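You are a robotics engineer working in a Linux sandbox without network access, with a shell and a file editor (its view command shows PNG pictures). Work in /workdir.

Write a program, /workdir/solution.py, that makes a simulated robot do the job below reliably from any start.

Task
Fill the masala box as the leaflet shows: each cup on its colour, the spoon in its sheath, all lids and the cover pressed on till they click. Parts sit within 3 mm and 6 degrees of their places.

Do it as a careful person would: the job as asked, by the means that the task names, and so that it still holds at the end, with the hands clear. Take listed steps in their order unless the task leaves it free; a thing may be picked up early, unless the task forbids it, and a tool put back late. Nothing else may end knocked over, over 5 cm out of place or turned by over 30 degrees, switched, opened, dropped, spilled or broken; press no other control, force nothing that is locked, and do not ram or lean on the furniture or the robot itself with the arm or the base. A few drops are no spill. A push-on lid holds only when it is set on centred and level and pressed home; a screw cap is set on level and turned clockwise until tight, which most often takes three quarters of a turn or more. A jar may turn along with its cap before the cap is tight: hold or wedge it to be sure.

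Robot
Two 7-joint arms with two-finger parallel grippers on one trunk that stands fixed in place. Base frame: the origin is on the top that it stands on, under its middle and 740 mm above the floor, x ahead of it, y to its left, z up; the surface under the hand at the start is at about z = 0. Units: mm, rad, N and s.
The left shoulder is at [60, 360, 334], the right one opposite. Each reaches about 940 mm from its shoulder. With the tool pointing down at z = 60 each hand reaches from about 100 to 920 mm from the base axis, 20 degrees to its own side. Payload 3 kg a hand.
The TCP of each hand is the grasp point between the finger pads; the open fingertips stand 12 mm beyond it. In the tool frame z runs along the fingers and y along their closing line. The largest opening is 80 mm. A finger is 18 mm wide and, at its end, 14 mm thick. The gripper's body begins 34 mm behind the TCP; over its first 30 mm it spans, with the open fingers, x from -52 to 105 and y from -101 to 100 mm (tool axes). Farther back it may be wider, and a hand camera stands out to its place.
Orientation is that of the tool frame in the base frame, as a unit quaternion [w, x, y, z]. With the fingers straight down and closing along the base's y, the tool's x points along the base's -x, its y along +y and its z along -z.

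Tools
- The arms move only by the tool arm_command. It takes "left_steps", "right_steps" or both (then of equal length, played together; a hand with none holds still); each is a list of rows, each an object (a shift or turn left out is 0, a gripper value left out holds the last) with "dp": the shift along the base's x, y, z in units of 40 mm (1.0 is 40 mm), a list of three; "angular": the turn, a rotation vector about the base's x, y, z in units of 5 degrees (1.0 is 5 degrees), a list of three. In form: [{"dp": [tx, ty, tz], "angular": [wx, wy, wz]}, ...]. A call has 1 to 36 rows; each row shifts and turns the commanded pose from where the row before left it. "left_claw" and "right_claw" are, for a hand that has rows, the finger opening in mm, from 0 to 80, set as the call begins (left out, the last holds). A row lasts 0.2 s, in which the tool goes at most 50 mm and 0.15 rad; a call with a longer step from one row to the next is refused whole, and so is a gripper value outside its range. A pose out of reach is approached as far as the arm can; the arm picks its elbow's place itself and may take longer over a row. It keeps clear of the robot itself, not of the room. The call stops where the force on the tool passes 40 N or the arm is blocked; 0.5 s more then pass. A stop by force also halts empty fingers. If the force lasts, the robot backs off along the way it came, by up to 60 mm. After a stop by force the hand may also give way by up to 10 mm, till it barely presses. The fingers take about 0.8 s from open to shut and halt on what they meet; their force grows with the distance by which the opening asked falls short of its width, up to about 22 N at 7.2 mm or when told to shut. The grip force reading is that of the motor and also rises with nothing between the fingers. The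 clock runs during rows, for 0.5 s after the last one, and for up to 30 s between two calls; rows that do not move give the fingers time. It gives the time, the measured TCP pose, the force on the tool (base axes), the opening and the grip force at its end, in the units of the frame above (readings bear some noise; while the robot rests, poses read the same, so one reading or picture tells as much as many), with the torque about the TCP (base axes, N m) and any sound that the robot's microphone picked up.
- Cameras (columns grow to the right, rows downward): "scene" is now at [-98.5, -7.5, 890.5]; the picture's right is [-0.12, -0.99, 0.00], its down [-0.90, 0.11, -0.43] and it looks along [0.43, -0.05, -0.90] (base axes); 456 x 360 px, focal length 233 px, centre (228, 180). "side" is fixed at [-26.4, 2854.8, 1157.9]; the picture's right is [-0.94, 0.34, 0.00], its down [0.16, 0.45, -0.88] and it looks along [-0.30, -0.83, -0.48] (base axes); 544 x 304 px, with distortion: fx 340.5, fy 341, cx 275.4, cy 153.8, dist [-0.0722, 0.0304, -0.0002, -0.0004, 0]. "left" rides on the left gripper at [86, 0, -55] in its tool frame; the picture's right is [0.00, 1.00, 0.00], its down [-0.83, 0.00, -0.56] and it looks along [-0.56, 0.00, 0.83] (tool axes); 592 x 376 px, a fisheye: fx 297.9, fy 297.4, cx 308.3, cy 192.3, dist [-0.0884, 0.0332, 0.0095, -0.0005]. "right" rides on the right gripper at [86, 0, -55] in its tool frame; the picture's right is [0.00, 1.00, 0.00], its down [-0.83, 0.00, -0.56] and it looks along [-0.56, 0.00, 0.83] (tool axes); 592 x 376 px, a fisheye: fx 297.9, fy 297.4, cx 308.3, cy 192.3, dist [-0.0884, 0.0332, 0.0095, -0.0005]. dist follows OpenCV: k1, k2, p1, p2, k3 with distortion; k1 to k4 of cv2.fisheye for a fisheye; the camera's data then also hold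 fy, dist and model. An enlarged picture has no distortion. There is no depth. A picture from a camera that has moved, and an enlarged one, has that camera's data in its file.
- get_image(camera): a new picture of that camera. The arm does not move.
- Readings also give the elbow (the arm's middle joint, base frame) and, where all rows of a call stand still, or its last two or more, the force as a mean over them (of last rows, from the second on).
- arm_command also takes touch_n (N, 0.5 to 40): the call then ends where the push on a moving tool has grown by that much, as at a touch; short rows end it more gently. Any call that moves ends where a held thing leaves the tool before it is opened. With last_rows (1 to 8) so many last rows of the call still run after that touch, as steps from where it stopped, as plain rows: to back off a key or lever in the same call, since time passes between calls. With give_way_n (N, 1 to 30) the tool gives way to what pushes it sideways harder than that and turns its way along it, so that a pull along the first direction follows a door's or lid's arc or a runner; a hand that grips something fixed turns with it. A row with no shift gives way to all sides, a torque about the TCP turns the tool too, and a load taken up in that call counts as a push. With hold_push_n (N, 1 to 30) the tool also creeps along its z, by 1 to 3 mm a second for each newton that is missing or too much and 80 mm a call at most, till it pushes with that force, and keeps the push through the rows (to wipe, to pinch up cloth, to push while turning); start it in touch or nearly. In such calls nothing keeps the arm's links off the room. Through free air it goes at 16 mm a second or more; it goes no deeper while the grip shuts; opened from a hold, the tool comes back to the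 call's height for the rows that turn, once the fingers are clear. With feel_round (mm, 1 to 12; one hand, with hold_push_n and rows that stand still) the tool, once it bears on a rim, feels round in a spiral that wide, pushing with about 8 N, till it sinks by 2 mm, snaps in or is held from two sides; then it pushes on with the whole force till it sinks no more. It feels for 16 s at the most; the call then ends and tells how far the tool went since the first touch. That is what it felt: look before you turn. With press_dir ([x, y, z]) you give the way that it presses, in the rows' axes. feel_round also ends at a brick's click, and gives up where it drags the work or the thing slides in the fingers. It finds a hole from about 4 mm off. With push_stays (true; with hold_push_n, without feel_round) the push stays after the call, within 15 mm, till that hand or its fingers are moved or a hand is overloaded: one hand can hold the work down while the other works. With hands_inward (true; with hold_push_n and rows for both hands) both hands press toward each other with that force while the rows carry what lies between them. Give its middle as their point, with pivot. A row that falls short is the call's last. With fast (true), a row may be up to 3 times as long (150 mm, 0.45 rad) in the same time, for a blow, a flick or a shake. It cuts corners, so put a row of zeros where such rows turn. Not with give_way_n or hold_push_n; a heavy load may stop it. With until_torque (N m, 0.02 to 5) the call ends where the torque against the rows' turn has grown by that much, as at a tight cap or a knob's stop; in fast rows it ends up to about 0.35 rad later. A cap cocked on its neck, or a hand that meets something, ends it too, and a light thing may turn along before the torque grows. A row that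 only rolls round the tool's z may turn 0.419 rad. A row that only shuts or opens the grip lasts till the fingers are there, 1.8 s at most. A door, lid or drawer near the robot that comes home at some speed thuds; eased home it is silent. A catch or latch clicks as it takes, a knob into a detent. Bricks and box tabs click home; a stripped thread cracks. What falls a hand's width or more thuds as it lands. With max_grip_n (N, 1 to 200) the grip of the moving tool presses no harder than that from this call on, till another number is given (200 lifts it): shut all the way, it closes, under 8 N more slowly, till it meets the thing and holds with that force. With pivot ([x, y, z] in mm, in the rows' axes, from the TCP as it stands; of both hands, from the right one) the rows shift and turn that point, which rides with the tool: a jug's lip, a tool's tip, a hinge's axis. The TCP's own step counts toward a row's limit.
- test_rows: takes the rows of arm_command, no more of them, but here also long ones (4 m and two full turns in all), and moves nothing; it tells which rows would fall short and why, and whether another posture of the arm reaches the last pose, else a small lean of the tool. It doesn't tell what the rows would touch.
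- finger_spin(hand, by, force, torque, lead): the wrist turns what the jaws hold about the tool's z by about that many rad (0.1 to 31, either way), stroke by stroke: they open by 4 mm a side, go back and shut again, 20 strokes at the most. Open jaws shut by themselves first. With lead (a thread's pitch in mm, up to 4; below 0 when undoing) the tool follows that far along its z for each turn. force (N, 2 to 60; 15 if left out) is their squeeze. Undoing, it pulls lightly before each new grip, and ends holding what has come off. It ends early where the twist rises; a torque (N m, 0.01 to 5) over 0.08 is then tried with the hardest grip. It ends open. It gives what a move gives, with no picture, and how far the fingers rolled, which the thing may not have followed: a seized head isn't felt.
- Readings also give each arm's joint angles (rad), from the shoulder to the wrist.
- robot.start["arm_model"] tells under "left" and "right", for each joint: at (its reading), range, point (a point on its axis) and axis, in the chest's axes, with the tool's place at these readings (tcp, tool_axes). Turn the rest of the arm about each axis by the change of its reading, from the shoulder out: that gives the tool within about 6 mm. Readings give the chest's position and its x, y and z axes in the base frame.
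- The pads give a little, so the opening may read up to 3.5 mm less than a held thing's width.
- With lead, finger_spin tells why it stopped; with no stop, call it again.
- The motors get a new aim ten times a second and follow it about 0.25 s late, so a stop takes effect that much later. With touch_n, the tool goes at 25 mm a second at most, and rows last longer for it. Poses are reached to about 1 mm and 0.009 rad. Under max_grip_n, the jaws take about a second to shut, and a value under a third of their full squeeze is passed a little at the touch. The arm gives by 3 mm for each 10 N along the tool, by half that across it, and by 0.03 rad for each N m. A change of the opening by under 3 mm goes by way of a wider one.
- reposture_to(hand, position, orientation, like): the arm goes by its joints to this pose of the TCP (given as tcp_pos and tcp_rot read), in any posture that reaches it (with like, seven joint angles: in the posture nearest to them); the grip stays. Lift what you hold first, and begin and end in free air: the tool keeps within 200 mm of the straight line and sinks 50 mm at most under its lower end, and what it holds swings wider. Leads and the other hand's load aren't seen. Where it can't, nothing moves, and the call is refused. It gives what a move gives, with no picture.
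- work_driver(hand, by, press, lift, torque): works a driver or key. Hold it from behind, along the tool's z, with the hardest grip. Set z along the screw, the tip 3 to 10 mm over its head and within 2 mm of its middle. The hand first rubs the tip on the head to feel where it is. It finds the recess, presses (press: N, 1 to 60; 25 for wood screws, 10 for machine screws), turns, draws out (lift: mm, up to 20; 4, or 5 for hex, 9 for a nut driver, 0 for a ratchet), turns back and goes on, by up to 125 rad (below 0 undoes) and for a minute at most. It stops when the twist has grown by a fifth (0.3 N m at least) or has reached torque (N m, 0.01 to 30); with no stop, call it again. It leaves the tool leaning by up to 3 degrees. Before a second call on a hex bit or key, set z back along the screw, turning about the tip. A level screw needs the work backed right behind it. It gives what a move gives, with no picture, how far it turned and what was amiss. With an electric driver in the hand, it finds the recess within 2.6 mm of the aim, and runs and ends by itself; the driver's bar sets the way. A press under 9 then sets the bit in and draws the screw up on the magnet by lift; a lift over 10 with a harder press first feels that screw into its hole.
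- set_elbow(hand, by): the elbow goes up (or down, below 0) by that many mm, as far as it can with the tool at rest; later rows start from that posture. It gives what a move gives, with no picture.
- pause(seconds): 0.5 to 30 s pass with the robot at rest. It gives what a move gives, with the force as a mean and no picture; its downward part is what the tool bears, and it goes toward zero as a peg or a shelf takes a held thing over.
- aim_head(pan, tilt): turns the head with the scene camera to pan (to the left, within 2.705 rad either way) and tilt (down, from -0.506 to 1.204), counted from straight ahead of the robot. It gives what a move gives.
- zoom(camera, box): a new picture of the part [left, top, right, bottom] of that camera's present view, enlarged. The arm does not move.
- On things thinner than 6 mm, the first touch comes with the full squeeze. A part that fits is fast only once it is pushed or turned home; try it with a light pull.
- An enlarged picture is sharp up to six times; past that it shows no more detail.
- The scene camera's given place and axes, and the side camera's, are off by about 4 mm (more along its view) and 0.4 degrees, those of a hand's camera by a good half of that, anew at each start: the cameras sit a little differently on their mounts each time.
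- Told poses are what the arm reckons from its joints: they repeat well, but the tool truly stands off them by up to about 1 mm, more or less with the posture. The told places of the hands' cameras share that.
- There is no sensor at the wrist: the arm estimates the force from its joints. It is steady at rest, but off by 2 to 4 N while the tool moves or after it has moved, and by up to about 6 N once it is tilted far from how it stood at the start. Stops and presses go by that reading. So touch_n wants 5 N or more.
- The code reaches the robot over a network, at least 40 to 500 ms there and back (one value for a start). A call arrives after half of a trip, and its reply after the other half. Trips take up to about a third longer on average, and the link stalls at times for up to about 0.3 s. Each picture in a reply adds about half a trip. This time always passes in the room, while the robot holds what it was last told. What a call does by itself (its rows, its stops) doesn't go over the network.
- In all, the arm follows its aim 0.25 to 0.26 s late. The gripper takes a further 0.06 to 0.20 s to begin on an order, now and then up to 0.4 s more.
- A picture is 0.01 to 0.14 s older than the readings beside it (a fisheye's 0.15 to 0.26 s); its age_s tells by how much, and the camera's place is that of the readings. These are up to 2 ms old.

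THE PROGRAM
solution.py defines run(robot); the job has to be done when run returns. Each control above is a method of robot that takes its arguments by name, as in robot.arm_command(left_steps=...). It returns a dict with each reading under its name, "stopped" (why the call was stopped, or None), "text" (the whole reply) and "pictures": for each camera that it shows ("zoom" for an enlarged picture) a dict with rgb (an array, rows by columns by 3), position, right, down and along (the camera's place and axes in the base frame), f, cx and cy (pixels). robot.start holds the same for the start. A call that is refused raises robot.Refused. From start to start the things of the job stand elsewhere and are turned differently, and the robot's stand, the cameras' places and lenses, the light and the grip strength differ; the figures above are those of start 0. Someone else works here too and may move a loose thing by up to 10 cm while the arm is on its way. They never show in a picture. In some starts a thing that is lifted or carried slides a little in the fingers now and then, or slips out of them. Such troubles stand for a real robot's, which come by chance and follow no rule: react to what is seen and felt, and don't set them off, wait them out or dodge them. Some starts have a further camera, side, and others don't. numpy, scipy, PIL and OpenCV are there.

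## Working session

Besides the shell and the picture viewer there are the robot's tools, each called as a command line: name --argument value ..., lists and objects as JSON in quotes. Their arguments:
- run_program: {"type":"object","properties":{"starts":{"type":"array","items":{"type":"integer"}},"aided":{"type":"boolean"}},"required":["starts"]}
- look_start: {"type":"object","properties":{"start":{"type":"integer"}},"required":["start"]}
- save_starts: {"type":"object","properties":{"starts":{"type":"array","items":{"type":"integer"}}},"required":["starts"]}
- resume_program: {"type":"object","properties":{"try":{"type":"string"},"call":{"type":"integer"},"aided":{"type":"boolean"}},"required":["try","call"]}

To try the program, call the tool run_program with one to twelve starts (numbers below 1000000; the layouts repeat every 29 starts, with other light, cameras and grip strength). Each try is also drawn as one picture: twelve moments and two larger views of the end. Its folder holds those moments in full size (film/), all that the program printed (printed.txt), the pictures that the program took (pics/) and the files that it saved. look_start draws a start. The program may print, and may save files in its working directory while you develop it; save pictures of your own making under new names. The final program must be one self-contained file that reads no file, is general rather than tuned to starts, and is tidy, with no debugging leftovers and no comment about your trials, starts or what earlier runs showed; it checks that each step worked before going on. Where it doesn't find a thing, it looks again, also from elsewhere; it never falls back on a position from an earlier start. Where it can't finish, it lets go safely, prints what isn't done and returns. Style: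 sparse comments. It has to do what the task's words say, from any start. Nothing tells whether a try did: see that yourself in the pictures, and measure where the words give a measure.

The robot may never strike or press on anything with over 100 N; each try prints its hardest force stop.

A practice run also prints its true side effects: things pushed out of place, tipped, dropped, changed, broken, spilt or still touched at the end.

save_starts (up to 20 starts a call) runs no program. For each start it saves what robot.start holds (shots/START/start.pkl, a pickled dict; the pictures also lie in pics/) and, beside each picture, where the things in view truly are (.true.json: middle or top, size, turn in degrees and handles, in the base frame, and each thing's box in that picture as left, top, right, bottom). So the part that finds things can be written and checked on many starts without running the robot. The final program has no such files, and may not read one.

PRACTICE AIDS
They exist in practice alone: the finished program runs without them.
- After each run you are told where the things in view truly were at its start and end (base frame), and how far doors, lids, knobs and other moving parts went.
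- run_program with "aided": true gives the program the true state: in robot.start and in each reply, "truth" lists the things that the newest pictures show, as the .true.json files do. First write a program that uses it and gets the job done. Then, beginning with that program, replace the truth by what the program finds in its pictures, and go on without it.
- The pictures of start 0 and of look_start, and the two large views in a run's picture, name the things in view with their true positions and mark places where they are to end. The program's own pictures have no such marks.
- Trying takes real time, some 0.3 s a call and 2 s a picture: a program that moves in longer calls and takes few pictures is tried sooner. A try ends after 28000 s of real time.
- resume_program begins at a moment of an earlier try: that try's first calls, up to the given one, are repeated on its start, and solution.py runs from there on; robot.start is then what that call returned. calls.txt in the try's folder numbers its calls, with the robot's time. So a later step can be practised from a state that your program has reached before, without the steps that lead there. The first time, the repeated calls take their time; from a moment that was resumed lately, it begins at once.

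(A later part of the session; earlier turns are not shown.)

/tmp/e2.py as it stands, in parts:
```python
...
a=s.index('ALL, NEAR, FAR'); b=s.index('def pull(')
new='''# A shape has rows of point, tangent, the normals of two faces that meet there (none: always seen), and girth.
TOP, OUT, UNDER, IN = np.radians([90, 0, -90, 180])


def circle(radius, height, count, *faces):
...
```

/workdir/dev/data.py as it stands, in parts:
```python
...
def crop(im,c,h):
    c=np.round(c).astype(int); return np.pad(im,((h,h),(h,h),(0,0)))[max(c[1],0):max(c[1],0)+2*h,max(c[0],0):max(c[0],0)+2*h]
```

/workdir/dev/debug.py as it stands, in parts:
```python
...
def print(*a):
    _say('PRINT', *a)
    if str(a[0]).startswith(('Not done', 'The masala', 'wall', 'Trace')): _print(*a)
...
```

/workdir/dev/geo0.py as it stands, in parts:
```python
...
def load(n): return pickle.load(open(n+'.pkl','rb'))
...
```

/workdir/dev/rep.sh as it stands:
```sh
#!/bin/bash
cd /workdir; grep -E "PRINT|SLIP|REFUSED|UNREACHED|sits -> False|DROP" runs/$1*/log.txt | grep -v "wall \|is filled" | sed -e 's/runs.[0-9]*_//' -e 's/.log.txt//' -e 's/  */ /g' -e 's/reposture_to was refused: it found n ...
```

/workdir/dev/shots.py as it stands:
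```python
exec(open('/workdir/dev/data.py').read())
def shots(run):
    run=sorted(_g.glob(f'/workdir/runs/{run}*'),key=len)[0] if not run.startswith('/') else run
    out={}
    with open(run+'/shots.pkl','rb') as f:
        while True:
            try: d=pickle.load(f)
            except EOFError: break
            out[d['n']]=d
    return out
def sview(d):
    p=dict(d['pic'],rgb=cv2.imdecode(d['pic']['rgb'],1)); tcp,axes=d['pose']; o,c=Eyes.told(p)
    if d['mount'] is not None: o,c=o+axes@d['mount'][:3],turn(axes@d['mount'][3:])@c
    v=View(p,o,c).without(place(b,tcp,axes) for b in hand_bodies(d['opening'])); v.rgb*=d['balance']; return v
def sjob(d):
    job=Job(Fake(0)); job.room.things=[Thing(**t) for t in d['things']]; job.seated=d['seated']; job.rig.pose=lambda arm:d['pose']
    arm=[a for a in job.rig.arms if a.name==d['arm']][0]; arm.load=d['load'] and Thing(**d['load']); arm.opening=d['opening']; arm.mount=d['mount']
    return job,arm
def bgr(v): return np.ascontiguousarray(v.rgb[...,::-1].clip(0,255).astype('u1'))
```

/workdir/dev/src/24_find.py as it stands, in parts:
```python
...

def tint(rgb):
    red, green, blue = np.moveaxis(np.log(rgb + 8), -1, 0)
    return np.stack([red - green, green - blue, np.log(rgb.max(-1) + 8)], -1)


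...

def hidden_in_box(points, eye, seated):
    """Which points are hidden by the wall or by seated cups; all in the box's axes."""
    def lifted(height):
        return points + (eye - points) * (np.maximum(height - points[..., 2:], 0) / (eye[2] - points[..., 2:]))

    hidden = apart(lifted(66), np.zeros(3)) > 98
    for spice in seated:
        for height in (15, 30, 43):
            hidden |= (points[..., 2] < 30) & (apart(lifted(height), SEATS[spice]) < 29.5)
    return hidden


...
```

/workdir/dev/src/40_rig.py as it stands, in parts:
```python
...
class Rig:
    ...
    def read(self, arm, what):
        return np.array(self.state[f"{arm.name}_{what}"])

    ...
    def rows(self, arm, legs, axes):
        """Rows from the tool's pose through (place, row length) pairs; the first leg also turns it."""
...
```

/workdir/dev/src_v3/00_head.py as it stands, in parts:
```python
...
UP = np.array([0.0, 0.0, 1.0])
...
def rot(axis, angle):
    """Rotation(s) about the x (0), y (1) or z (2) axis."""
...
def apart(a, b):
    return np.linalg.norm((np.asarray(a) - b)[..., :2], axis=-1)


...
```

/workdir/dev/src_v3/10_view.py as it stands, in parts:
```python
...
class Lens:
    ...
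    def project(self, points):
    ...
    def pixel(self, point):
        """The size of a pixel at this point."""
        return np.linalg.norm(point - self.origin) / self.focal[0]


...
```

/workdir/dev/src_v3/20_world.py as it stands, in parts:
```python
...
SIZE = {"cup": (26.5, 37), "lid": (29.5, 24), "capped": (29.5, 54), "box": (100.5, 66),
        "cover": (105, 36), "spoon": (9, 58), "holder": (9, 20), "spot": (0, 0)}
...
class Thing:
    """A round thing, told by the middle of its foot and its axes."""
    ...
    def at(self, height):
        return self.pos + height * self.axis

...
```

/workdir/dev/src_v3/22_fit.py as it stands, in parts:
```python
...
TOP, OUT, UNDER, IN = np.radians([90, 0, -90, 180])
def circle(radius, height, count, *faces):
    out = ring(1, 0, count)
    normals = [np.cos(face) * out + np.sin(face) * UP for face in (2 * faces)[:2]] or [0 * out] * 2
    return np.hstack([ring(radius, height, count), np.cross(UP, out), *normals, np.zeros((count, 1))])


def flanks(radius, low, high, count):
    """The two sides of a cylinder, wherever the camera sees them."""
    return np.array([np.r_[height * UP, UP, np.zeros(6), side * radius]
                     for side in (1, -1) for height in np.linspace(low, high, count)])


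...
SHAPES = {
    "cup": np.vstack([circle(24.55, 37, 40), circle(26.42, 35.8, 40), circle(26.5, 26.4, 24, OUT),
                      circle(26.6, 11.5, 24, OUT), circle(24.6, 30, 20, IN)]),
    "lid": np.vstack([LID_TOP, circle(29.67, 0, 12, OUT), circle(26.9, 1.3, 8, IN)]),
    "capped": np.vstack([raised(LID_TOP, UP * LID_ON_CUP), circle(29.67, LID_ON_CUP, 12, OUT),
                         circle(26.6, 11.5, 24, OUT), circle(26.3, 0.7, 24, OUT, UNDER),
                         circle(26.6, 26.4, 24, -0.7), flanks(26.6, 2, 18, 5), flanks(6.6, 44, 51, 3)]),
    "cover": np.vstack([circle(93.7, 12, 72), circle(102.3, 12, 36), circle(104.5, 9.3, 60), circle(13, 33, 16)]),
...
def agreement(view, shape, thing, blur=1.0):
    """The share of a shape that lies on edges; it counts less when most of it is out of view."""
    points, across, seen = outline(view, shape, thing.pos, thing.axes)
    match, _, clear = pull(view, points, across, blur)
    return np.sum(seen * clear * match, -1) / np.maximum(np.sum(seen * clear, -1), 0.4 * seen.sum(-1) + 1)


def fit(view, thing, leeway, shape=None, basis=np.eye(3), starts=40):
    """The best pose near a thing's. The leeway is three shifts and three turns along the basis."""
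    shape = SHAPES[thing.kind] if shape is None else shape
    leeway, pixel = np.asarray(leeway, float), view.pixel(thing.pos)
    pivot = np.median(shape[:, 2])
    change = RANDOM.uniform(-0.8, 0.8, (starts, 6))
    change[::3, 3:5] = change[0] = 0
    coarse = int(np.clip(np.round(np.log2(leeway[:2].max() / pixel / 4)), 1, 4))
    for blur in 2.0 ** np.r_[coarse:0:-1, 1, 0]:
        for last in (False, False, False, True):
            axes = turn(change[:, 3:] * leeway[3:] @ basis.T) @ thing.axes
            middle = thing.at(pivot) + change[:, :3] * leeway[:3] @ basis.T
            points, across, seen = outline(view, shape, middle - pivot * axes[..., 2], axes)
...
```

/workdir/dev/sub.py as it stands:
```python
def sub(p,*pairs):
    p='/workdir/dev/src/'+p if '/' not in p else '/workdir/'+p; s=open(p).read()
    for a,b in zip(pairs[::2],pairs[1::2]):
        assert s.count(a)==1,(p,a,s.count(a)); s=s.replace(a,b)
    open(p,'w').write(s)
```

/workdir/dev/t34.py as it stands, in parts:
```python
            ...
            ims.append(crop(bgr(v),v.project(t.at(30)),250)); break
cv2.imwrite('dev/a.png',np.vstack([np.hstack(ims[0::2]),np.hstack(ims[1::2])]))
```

```bash
cd /workdir; cat > dev/drop_data.py <<'P'
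exec(open('/workdir/dev/shots.py').read())
def drops(pat='020'):
    for r in sorted(_g.glob(f'/workdir/runs/{pat}_*')):
        S=shots(r)
        for d in pickle.load(open(r+'/drops.pkl','rb')): yield r[-3:],d,S
P
python - <<'P'
exec(open('/workdir/dev/drop_data.py').read())
ims=[];rows=[]
for r,d,S in drops():
    t=d['true']; rows.append((d['kind'],d['tag'],r,t and [round(x) for x in t['centre']],t and t['tilt'],t and round(apart(np.array(t['centre']),d['at']))))
    if d['zooms'] and (t['tilt']>8 or d['tag']!='table'):
        im=cv2.resize(bgr(sview(S[d['zooms'][0]])),(200,200),interpolation=cv2.INTER_AREA); cv2.putText(im,f"{r} {d['kind']} {t['tilt']}",(3,14),0,.5,(0,255,255),1); ims.append((d['kind'],im))
for k in sorted(set(r[:2] for r in rows)): print(k,[(r[2],r[3] and r[3][2],r[4],r[5]) for r in rows if r[:2]==k])
ims=[i for k,i in sorted(ims,key=lambda x:x[0])]; ims+=[0*ims[0]]*(-len(ims)%7)
cv2.imwrite('dev/a.png',np.vstack([np.hstack(ims[i:i+7]) for i in range(0,len(ims),7)]))
P
W=110 dev/rep.sh 020 | grep -v "REFUSED\|DROP"
```

```text
('capped', 'box') [('404', 32, 84, 38), ('405', 30, 0, 1), ('410', 32, 84, 7), ('411', 34, 74, 63)]
('capped', 'table') [('401', 40, 85, 31), ('402', 40, 85, 37), ('403', 28, 85, 30), ('403', 31, 0, 54), ('405', 45, 149, 25), ('405', 40, 85, 44), ('406', 19, 0, 36), ('407', 19, 0, 38), ('407', 33, 149, 14), ('408', 28, 85, 97), ('410', 28, 84, 113), ('411', 31, 0, 56), ('411', 40, 85, 19), ('412', 40, 85, 20)]
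('cover', 'box') [('401', None, None, None), ('402', None, None, None), ('403', None, None, None), ('405', None, None, None), ('406', None, None, None), ('408', None, None, None), ('409', None, None, None), ('410', None, None, None), ('411', None, None, None), ('412', None, None, None)]
('lid', 'box') [('401', 33, 90, 79), ('402', 78, 0, 1), ('403', 17, 150, 52), ('406', 17, 150, 35), ('407', 12, 180, 88), ('408', 17, 150, 55), ('409', 17, 149, 30), ('412', 61, 11, 3)]
('lid', 'cup') [('402', 42, 48, 7), ('403', 20, 17, 3), ('404', 30, 50, 22), ('405', 37, 31, 3), ('405', 20, 17, 1), ('406', 32, 62, 47), ('407', 42, 46, 8), ('409', 24, 0, 4), ('410', 24, 180, 66), ('411', 12, 180, 62), ('412', 31, 65, 45)]
('lid', 'table') [('403', 12, 180, 65), ('403', 24, 0, 33), ('405', 12, 180, 27), ('407', 13, 150, 76), ('411', 13, 150, 51)]
('spoon', 'table') [('403', 16, 90, 31), ('409', 16, 90, 31)]
start401:[353 632] PRINT stopped (right hand): the arm was blocked; the commanded pose is now the measured one
start402:[203 297] PRINT the left arm cannot get there
start402:[276 412] PRINT the right arm cannot get there
start404:[118 154] sits -> False <spoon [ 410.2 -195.3 4. ] t0.5 y-3.1 s0.41> box err [-1.2 0.2 0.3] tilt 0 ya
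start404:[356 502] PRINT stopped (right hand): the arm was blocked (hand on something outside); the commanded 
start404:[408 574] PRINT the right arm cannot get there
start405:[226 331] PRINT stopped (left hand): the arm was blocked; the commanded pose is now the measured one
start406:[380 534] PRINT no clear way for the right arm
start407:[ 92 173] PRINT the right arm cannot get there
start407:[323 643] PRINT the right arm cannot get there
start407:[332 659] SLIP right arm_command [450.2 59.9 51. ]
start408:[290 484] PRINT stopped (right hand): the arm was blocked (hand on something outside); the commanded 
start409:[277 415] UNREACHED left way [220.7 345.3 26.9] lean 30 yaw -10 [-1.78, 0.81, 1.61, 2.88, -0.83, 1.28
start409:[277 415] PRINT the left arm cannot get there
start410:[251 413] SLIP left reposture_to [305.3 -23.8 121.7]
start410:[251 413] PRINT the lid slipped out of the left hand
start410:[297 498] PRINT stopped (right hand): the arm was blocked; the commanded pose is now the measured one
start410:[360 610] PRINT stopped (right hand): the arm was blocked (hand on something outside); the commanded 
```

View /workdir/dev/a.png

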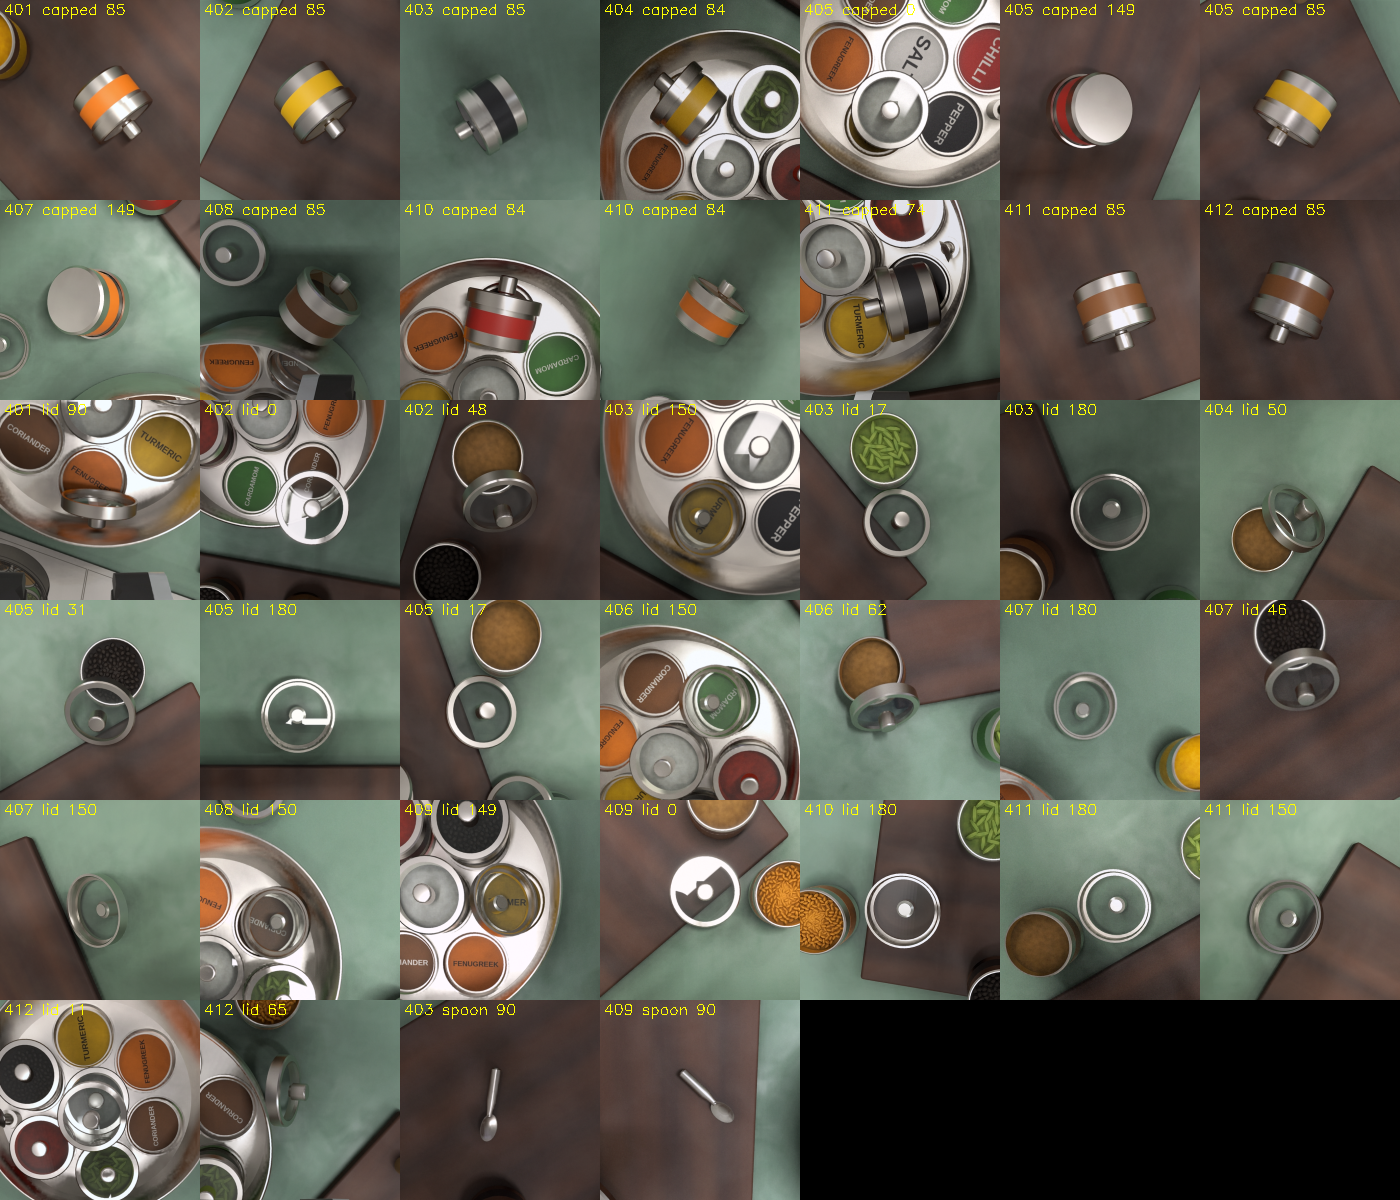

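```bash
cd /workdir; python - <<'P'
exec(open('/workdir/dev/drop_data.py').read())
ims=[]
for r,d,S in drops():
    t=d['true']
    if t and ((r,t['tilt']) in (('403',180),('411',150),('407',149)) or d['kind']=='spoon'):
        v=sview(S[d['zooms'][1]]); c=np.array(t['centre'],float); h=int(40/v.pixel(c))
        ims.append(cv2.resize(crop(bgr(v),v.project(c),h),(400,400),interpolation=cv2.INTER_CUBIC))
        if t['tilt']==180:
            v=sview(S[d['zooms'][0]])
            lid=fit(v,Thing('lid',c+12*UP,rot(1,np.pi)),[4,4,0,0,0,0],np.vstack([circle(29.3,0,40),circle(27,0,40)])); print(lid.pos,lid.score,c)
            for z in (0,8,10):
                print(z,[(rr,round(float(agreement(v,circle(rr,z,60),lid,1.0)),2)) for rr in np.r_[np.arange(5.5,8,.4),np.arange(23.6,30.5,.4)].round(1).tolist() if agreement(v,circle(rr,z,60),lid,1.0)>.4])
ims+=[0*ims[0]]*(-len(ims)%3)
cv2.imwrite('dev/a.png',np.vstack([np.hstack(ims[i:i+3]) for i in range(0,len(ims),3)]))
P
```

```text
Traceback (most recent call last):
  File "<stdin>", line 6, in <module>
IndexError: list index out of range
```

View /workdir/dev/a.png

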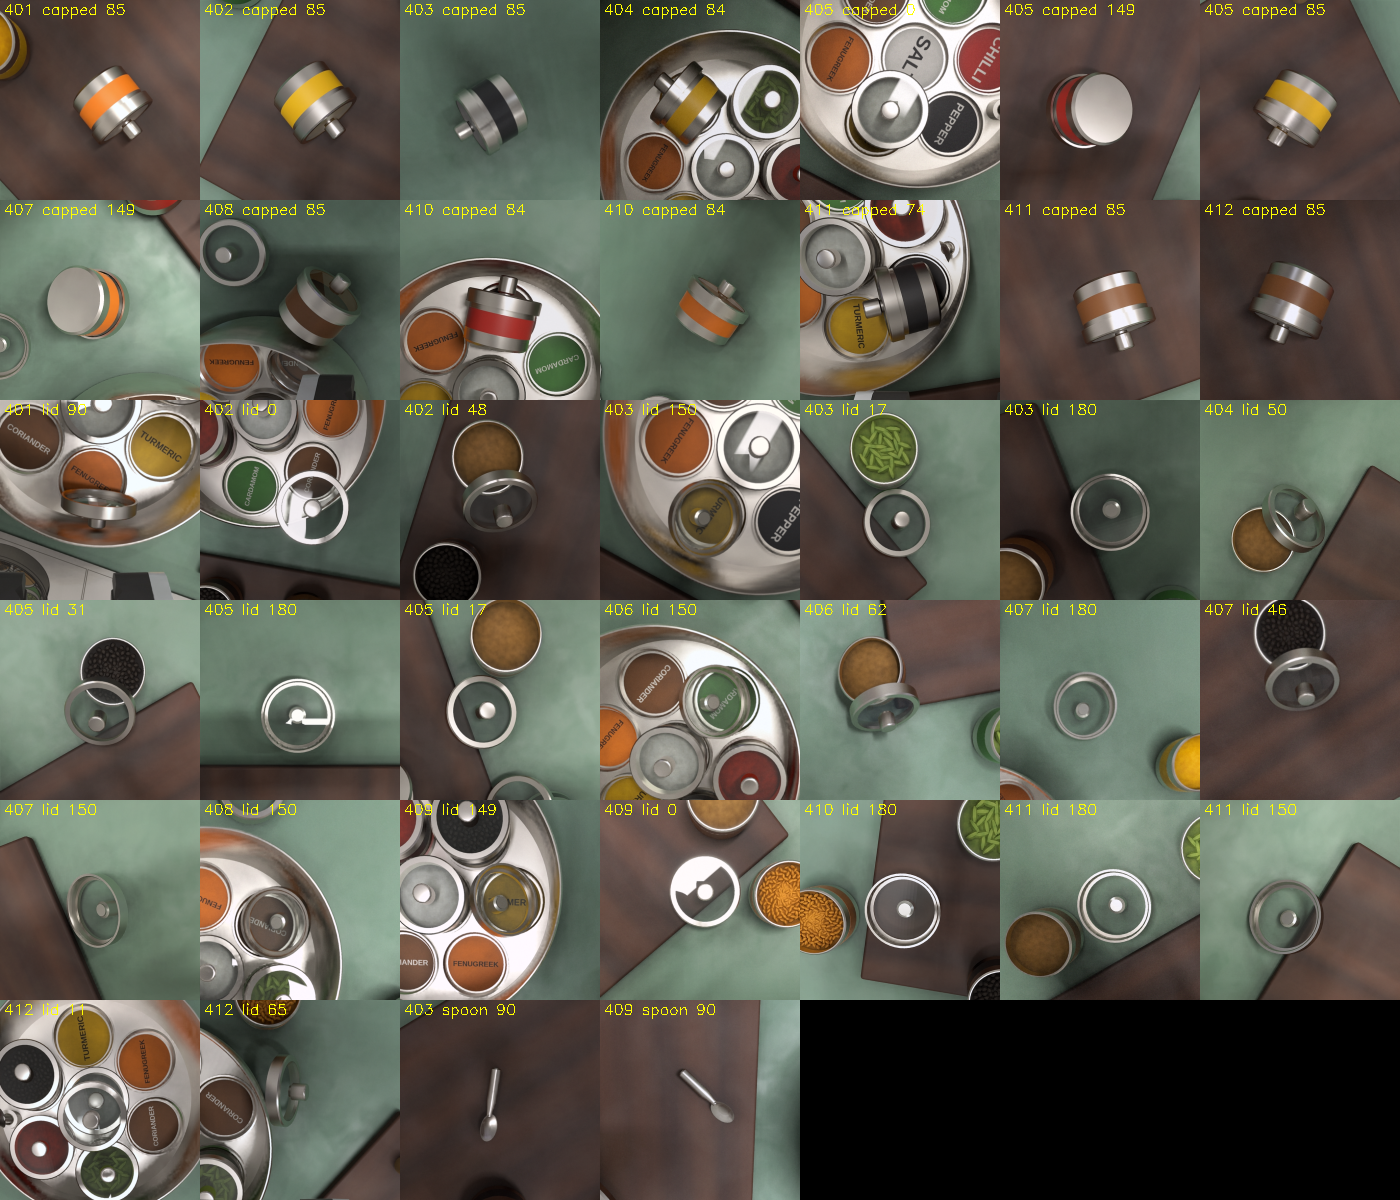

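```bash
cd /workdir; python - <<'P'
exec(open('/workdir/dev/drop_data.py').read())
ims=[]
for r,d,S in drops():
    t=d['true']
    if t and ((r,t['tilt']) in (('403',180),('411',150),('407',149),('407',180)) or d['kind']=='spoon'):
        v=sview(S[d['zooms'][-1]]); c=np.array(t['centre'],float); h=int(40/v.pixel(c))
        ims.append(cv2.resize(crop(bgr(v),v.project(c),h),(330,330),interpolation=cv2.INTER_CUBIC))
        if t['tilt']==180:
            lid=fit(v,Thing('lid',c+12*UP,rot(1,np.pi)),[4,4,0,0,0,0],np.vstack([circle(29.3,0,40),circle(27,0,40)])); print(lid.pos,lid.score,c)
            for z in (0,8,10):
                print(z,[(rr,round(float(agreement(v,circle(rr,z,60),lid,1.0)),2)) for rr in np.r_[np.arange(5.5,8,.4),np.arange(23.6,30.5,.4)].round(1).tolist() if agreement(v,circle(rr,z,60),lid,1.0)>.4])
ims+=[0*ims[0]]*(-len(ims)%3)
cv2.imwrite('dev/b.png',np.vstack([np.hstack(ims[i:i+3]) for i in range(0,len(ims),3)]))
P
```

```text
[313.24 324.61  24.  ] 0.5095407304558954 [314. 326.  12.]
0 [(24.8, 0.45), (25.2, 0.49), (26.8, 0.42), (27.2, 0.45), (27.6, 0.83), (28.0, 0.65), (29.6, 0.89)]
8 [(24.4, 0.7), (24.8, 0.55), (26.0, 0.45), (26.8, 0.51), (27.2, 0.7), (27.6, 0.46)]
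10 [(6.7, 0.52), (7.1, 0.55), (24.4, 0.4), (26.0, 0.47), (26.4, 0.5), (26.8, 0.44), (27.6, 0.48), (28.0, 0.5), (28.4, 0.41)]
[ 212.25 -168.5    24.  ] 0.40025663531283906 [ 214. -169.   12.]
0 [(27.6, 0.57), (28.0, 0.48), (29.6, 0.51)]
8 [(24.0, 0.46), (25.2, 0.44), (29.6, 0.45)]
10 [(24.8, 0.46), (29.2, 0.42)]
```

View /workdir/dev/b.png

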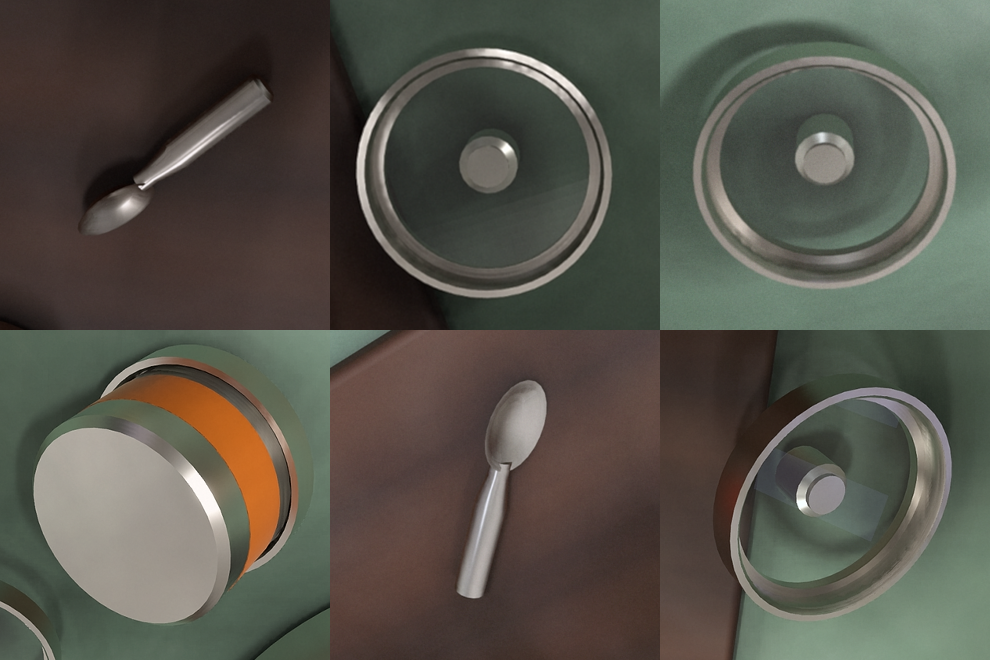

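```bash
cd /workdir; python - <<'P'
import sys; sys.path.insert(0,'dev')
from sub import sub
sub('22_fit.py',
'''circle(29.67, 0, 12, OUT), circle(26.9, 1.3, 8, IN)]),''',
'''circle(29.67, 0, 12, OUT), circle(26.9, 1.3, 8, IN), circle(29.6, 0, 28, UNDER),
                      circle(27.7, 0, 32, UNDER), circle(24.5, 8, 24, UNDER), circle(6.7, 9, 10, UNDER),
                      circle(4.7, 7, 10, UNDER)]),''',
'''flanks(26.6, 2, 18, 5), flanks(6.6, 44, 51, 3)]),''',
'''circle(24.3, 0, 40, UNDER),
                         flanks(26.6, 2, 18, 5), flanks(6.6, 44, 51, 3)]),''',
'''    pivot = np.median(shape[:, 2])''','''    pivot = np.median(shape[:, 2])''')
sub('24_find.py',
'''def hidden_in_box(''','''def any_way_up(view, kind, middle, leeway):
    """Fits a thing that may lean or lie in any way, with its middle near a point."""
    found = []
    for tilt in np.radians(FALLEN_TILTS[kind]):
        for yaw in np.radians([0, 90, 180, 270] if np.sin(tilt) > 0.1 else [0]):
            axes = rot(2, yaw) @ rot(1, tilt)
            guess = Thing(kind, middle - SIZE[kind][1] / 2 * axes[:, 2], axes)
            found.append(fit(view, guess, [*leeway, 0.3, 0.3, 0.9], starts=60))
    found.sort(key=lambda t: -t.score)
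    return max((fit(view, t, [3, 3, 8, 0.15, 0.15, 0.1], starts=24) for t in found[:4]), key=lambda t: t.score)


def hidden_in_box(''',
'''def tint(rgb):''','''FALLEN_TILTS = {"lid": (0, 35, 70, 150, 180), "capped": (0, 40, 85, 150), "cup": (0,), "cover": (0, 20), "spoon": (90, 270)}


def tint(rgb):''')
s=open('dev/src/24_find.py').read().replace('if np.sin(tilt) > 0.1','if abs(np.sin(tilt)) > 0.1'); open('dev/src/24_find.py','w').write(s)
P
cat > dev/t41.py <<'P'
exec(open('/workdir/dev/drop_data.py').read())
print({k:np.median(v[:,2]) for k,v in SHAPES.items()})
R=np.random.default_rng(1); ims=[]
for r,d,S in drops():
    t=d['true']
    if not d['zooms'] or d['kind'] not in sys.argv[1]: continue
    v=sview(S[d['zooms'][0]]); c=np.array(t['centre'],float); k=d['kind']; t0=time.time()
    mid=c+(v.origin-c)*(25-c[2])/(v.origin-c)[2]+R.uniform(-10,10,3)*[1,1,0]
    f=any_way_up(v,k,mid,[22,22,20]); h=18.5 if k=='capped' else SIZE[k][1]/2
    print(r,k,d['tag'],'tilt %d/%d'%(t['tilt'],np.degrees(f.tilt)),'err',(f.at(h)-c).round(0),'s%.2f'%f.score,'%.0fs'%(time.time()-t0),flush=True)
P
python dev/t41.py "capped spoon" > dev/o1.txt & python dev/t41.py lid > dev/o2.txt; wait; cat dev/o1.txt; tail -n +2 dev/o2.txt
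```

```text
{'cup': np.float64(35.8), 'lid': np.float64(8.6), 'capped': np.float64(30.0), 'cover': np.float64(12.0), 'rim': np.float64(66.0), 'disc': np.float64(0.0), 'sheath': np.float64(23.0), 'holder': np.float64(20.0), 'bowl': np.float64(47.0), 'spoon': np.float64(5.0)}
401 capped table tilt 85/105 err [-5.  0. -0.] s0.28 2s
402 capped table tilt 85/97 err [ -2.   3. -11.] s0.35 2s
403 spoon table tilt 90/79 err [ 0. -1. -6.] s0.55 1s
403 capped table tilt 85/92 err [ 2.  1. -7.] s0.29 2s
403 capped table tilt 0/0 err [-0.  1. -2.] s0.66 2s
404 capped box tilt 84/170 err [-2.  2.  2.] s0.38 3s
405 capped box tilt 0/1 err [-1. -1. -2.] s0.66 2s
405 capped table tilt 149/149 err [-0.  0.  2.] s0.58 2s
405 capped table tilt 85/72 err [ -8.  -1. -11.] s0.25 2s
406 capped table tilt 0/0 err [ 0.  0. -2.] s0.78 2s
407 capped table tilt 0/1 err [-3.  2. -6.] s0.54 2s
407 capped table tilt 149/149 err [-0.  0.  2.] s0.60 2s
408 capped table tilt 85/85 err [ 1. -0. -2.] s0.52 2s
409 spoon table tilt 90/77 err [-1. -2.  7.] s0.55 1s
410 capped box tilt 84/108 err [-2.  2. 10.] s0.31 2s
410 capped table tilt 84/96 err [-4.  1. -9.] s0.33 2s
411 capped box tilt 74/152 err [11.  5.  9.] s0.38 2s
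411 capped table tilt 0/0 err [-0. -0. -2.] s0.80 2s
411 capped table tilt 85/72 err [ -7.  -1. -13.] s0.25 3s
412 capped table tilt 85/93 err [ 1. -4. -4.] s0.36 3s
401 lid box tilt 90/18 err [-19. -10. -16.] s0.37 3s
402 lid box tilt 0/0 err [ -1.   0. -44.] s0.45 3s
402 lid cup tilt 48/47 err [ 0.  1. -2.] s0.74 2s
403 lid box tilt 150/149 err [0. 1. 0.] s0.62 2s
403 lid cup tilt 17/16 err [-1. -1. -3.] s0.76 2s
403 lid table tilt 180/179 err [-1. -1.  0.] s0.76 2s
403 lid table tilt 0/2 err [ 0.  2. -5.] s0.49 2s
404 lid cup tilt 50/50 err [ 0. -0. -1.] s0.69 2s
405 lid cup tilt 31/31 err [-0.  1. -1.] s0.79 2s
405 lid table tilt 180/179 err [ 0.  1. -0.] s0.80 3s
405 lid cup tilt 17/16 err [-0.  1. -3.] s0.78 3s
406 lid box tilt 150/149 err [-1.  0.  1.] s0.65 3s
406 lid cup tilt 62/61 err [-0.  0. -1.] s0.52 3s
407 lid box tilt 180/179 err [-2.  0.  0.] s0.69 3s
407 lid cup tilt 46/46 err [-2.  0. -2.] s0.77 2s
407 lid table tilt 150/146 err [ 0. -1. -7.] s0.53 2s
408 lid box tilt 150/150 err [ 1. -0. -0.] s0.72 3s
409 lid box tilt 149/149 err [-1. -0.  0.] s0.64 2s
409 lid cup tilt 0/4 err [-2.  1. -3.] s0.52 2s
410 lid cup tilt 180/179 err [ 1.  0. -0.] s0.75 2s
411 lid cup tilt 180/14 err [0. 0. 1.] s0.64 2s
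411 lid table tilt 150/149 err [ 1. -0. -0.] s0.69 2s
412 lid box tilt 11/174 err [ -6. -13. -22.] s0.58 2s
412 lid cup tilt 65/65 err [-0.  2. -1.] s0.48 2s
```

```bash
cd /workdir; ls; ls dev dev/src; wc -l dev/src/*.py; cat dev/build.sh; ls runs | tail -30
```

```text
dev
pics
runs
shots
solution.py
start0
dev:
a.png
b.png
build.sh
collect.py
core.py
ctx.sh
data.py
debug.py
drop_data.py
drops.py
geo0.py
kin0.py
kin1.py
lib0.py
mont.py
o1.txt
o2.txt
probe.pkl
probe.py
rep.sh
rooms.pkl
sheet.py
sheet0.png
sheet1.png
shots.py
show.py
src
src_v1
src_v2
src_v3
sub.py
t1.py
t10.py
t11.py
t12.py
t13.py
t14.py
t15.py
t16.py
t17.py
t18.py
t19.py
t2.py
t20.py
t21.py
t22.py
t23.py
t24.py
t25.py
t26.py
t27.py
t28.py
t29.py
t3.py
t30.py
t31.py
t32.py
t33.py
t34.py
t35.py
t36.py
t37.py
t38.py
t39.py
t4.py
t40.py
t41.py
t5.py
t6.py
t7.py
t8.py
t9.py

dev/src:
00_head.py
10_view.py
20_world.py
22_fit.py
24_find.py
26_mount.py
30_arm.py
40_rig.py
50_eyes.py
55_grips.py
60_job.py
   92 dev/src/00_head.py
   91 dev/src/10_view.py
  100 dev/src/20_world.py
  112 dev/src/22_fit.py
  264 dev/src/24_find.py
   18 dev/src/26_mount.py
   96 dev/src/30_arm.py
  262 dev/src/40_rig.py
   71 dev/src/50_eyes.py
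   78 dev/src/55_grips.py
  477 dev/src/60_job.py
 1661 total
#!/bin/bash
# build.sh [debug [extra.py]]
cd /workdir
python - "$@" <<'P'
import glob,sys
parts=[open(f).read().strip('\n') for f in sorted(glob.glob('dev/src/*.py'))]
s='\n\n\n'.join(parts)+'\n'
if len(sys.argv)>1: s+=open('dev/debug.py').read()
for f in sys.argv[2:]: s+='\n'+open(f).read()
open('solution.py','w').write(s); compile(s,'solution.py','exec'); print(len(s.split('\n')),'lines')
P
017_start20
017_start21
017_start23
017_start24
017_start25
017_start26
019_start20
019_start26
019_start292
019_start293
019_start294
019_start295
019_start296
019_start302
019_start307
019_start314
019_start317
019_start318
020_start401
020_start402
020_start403
020_start404
020_start405
020_start406
020_start407
020_start408
020_start409
020_start410
020_start411
020_start412
```

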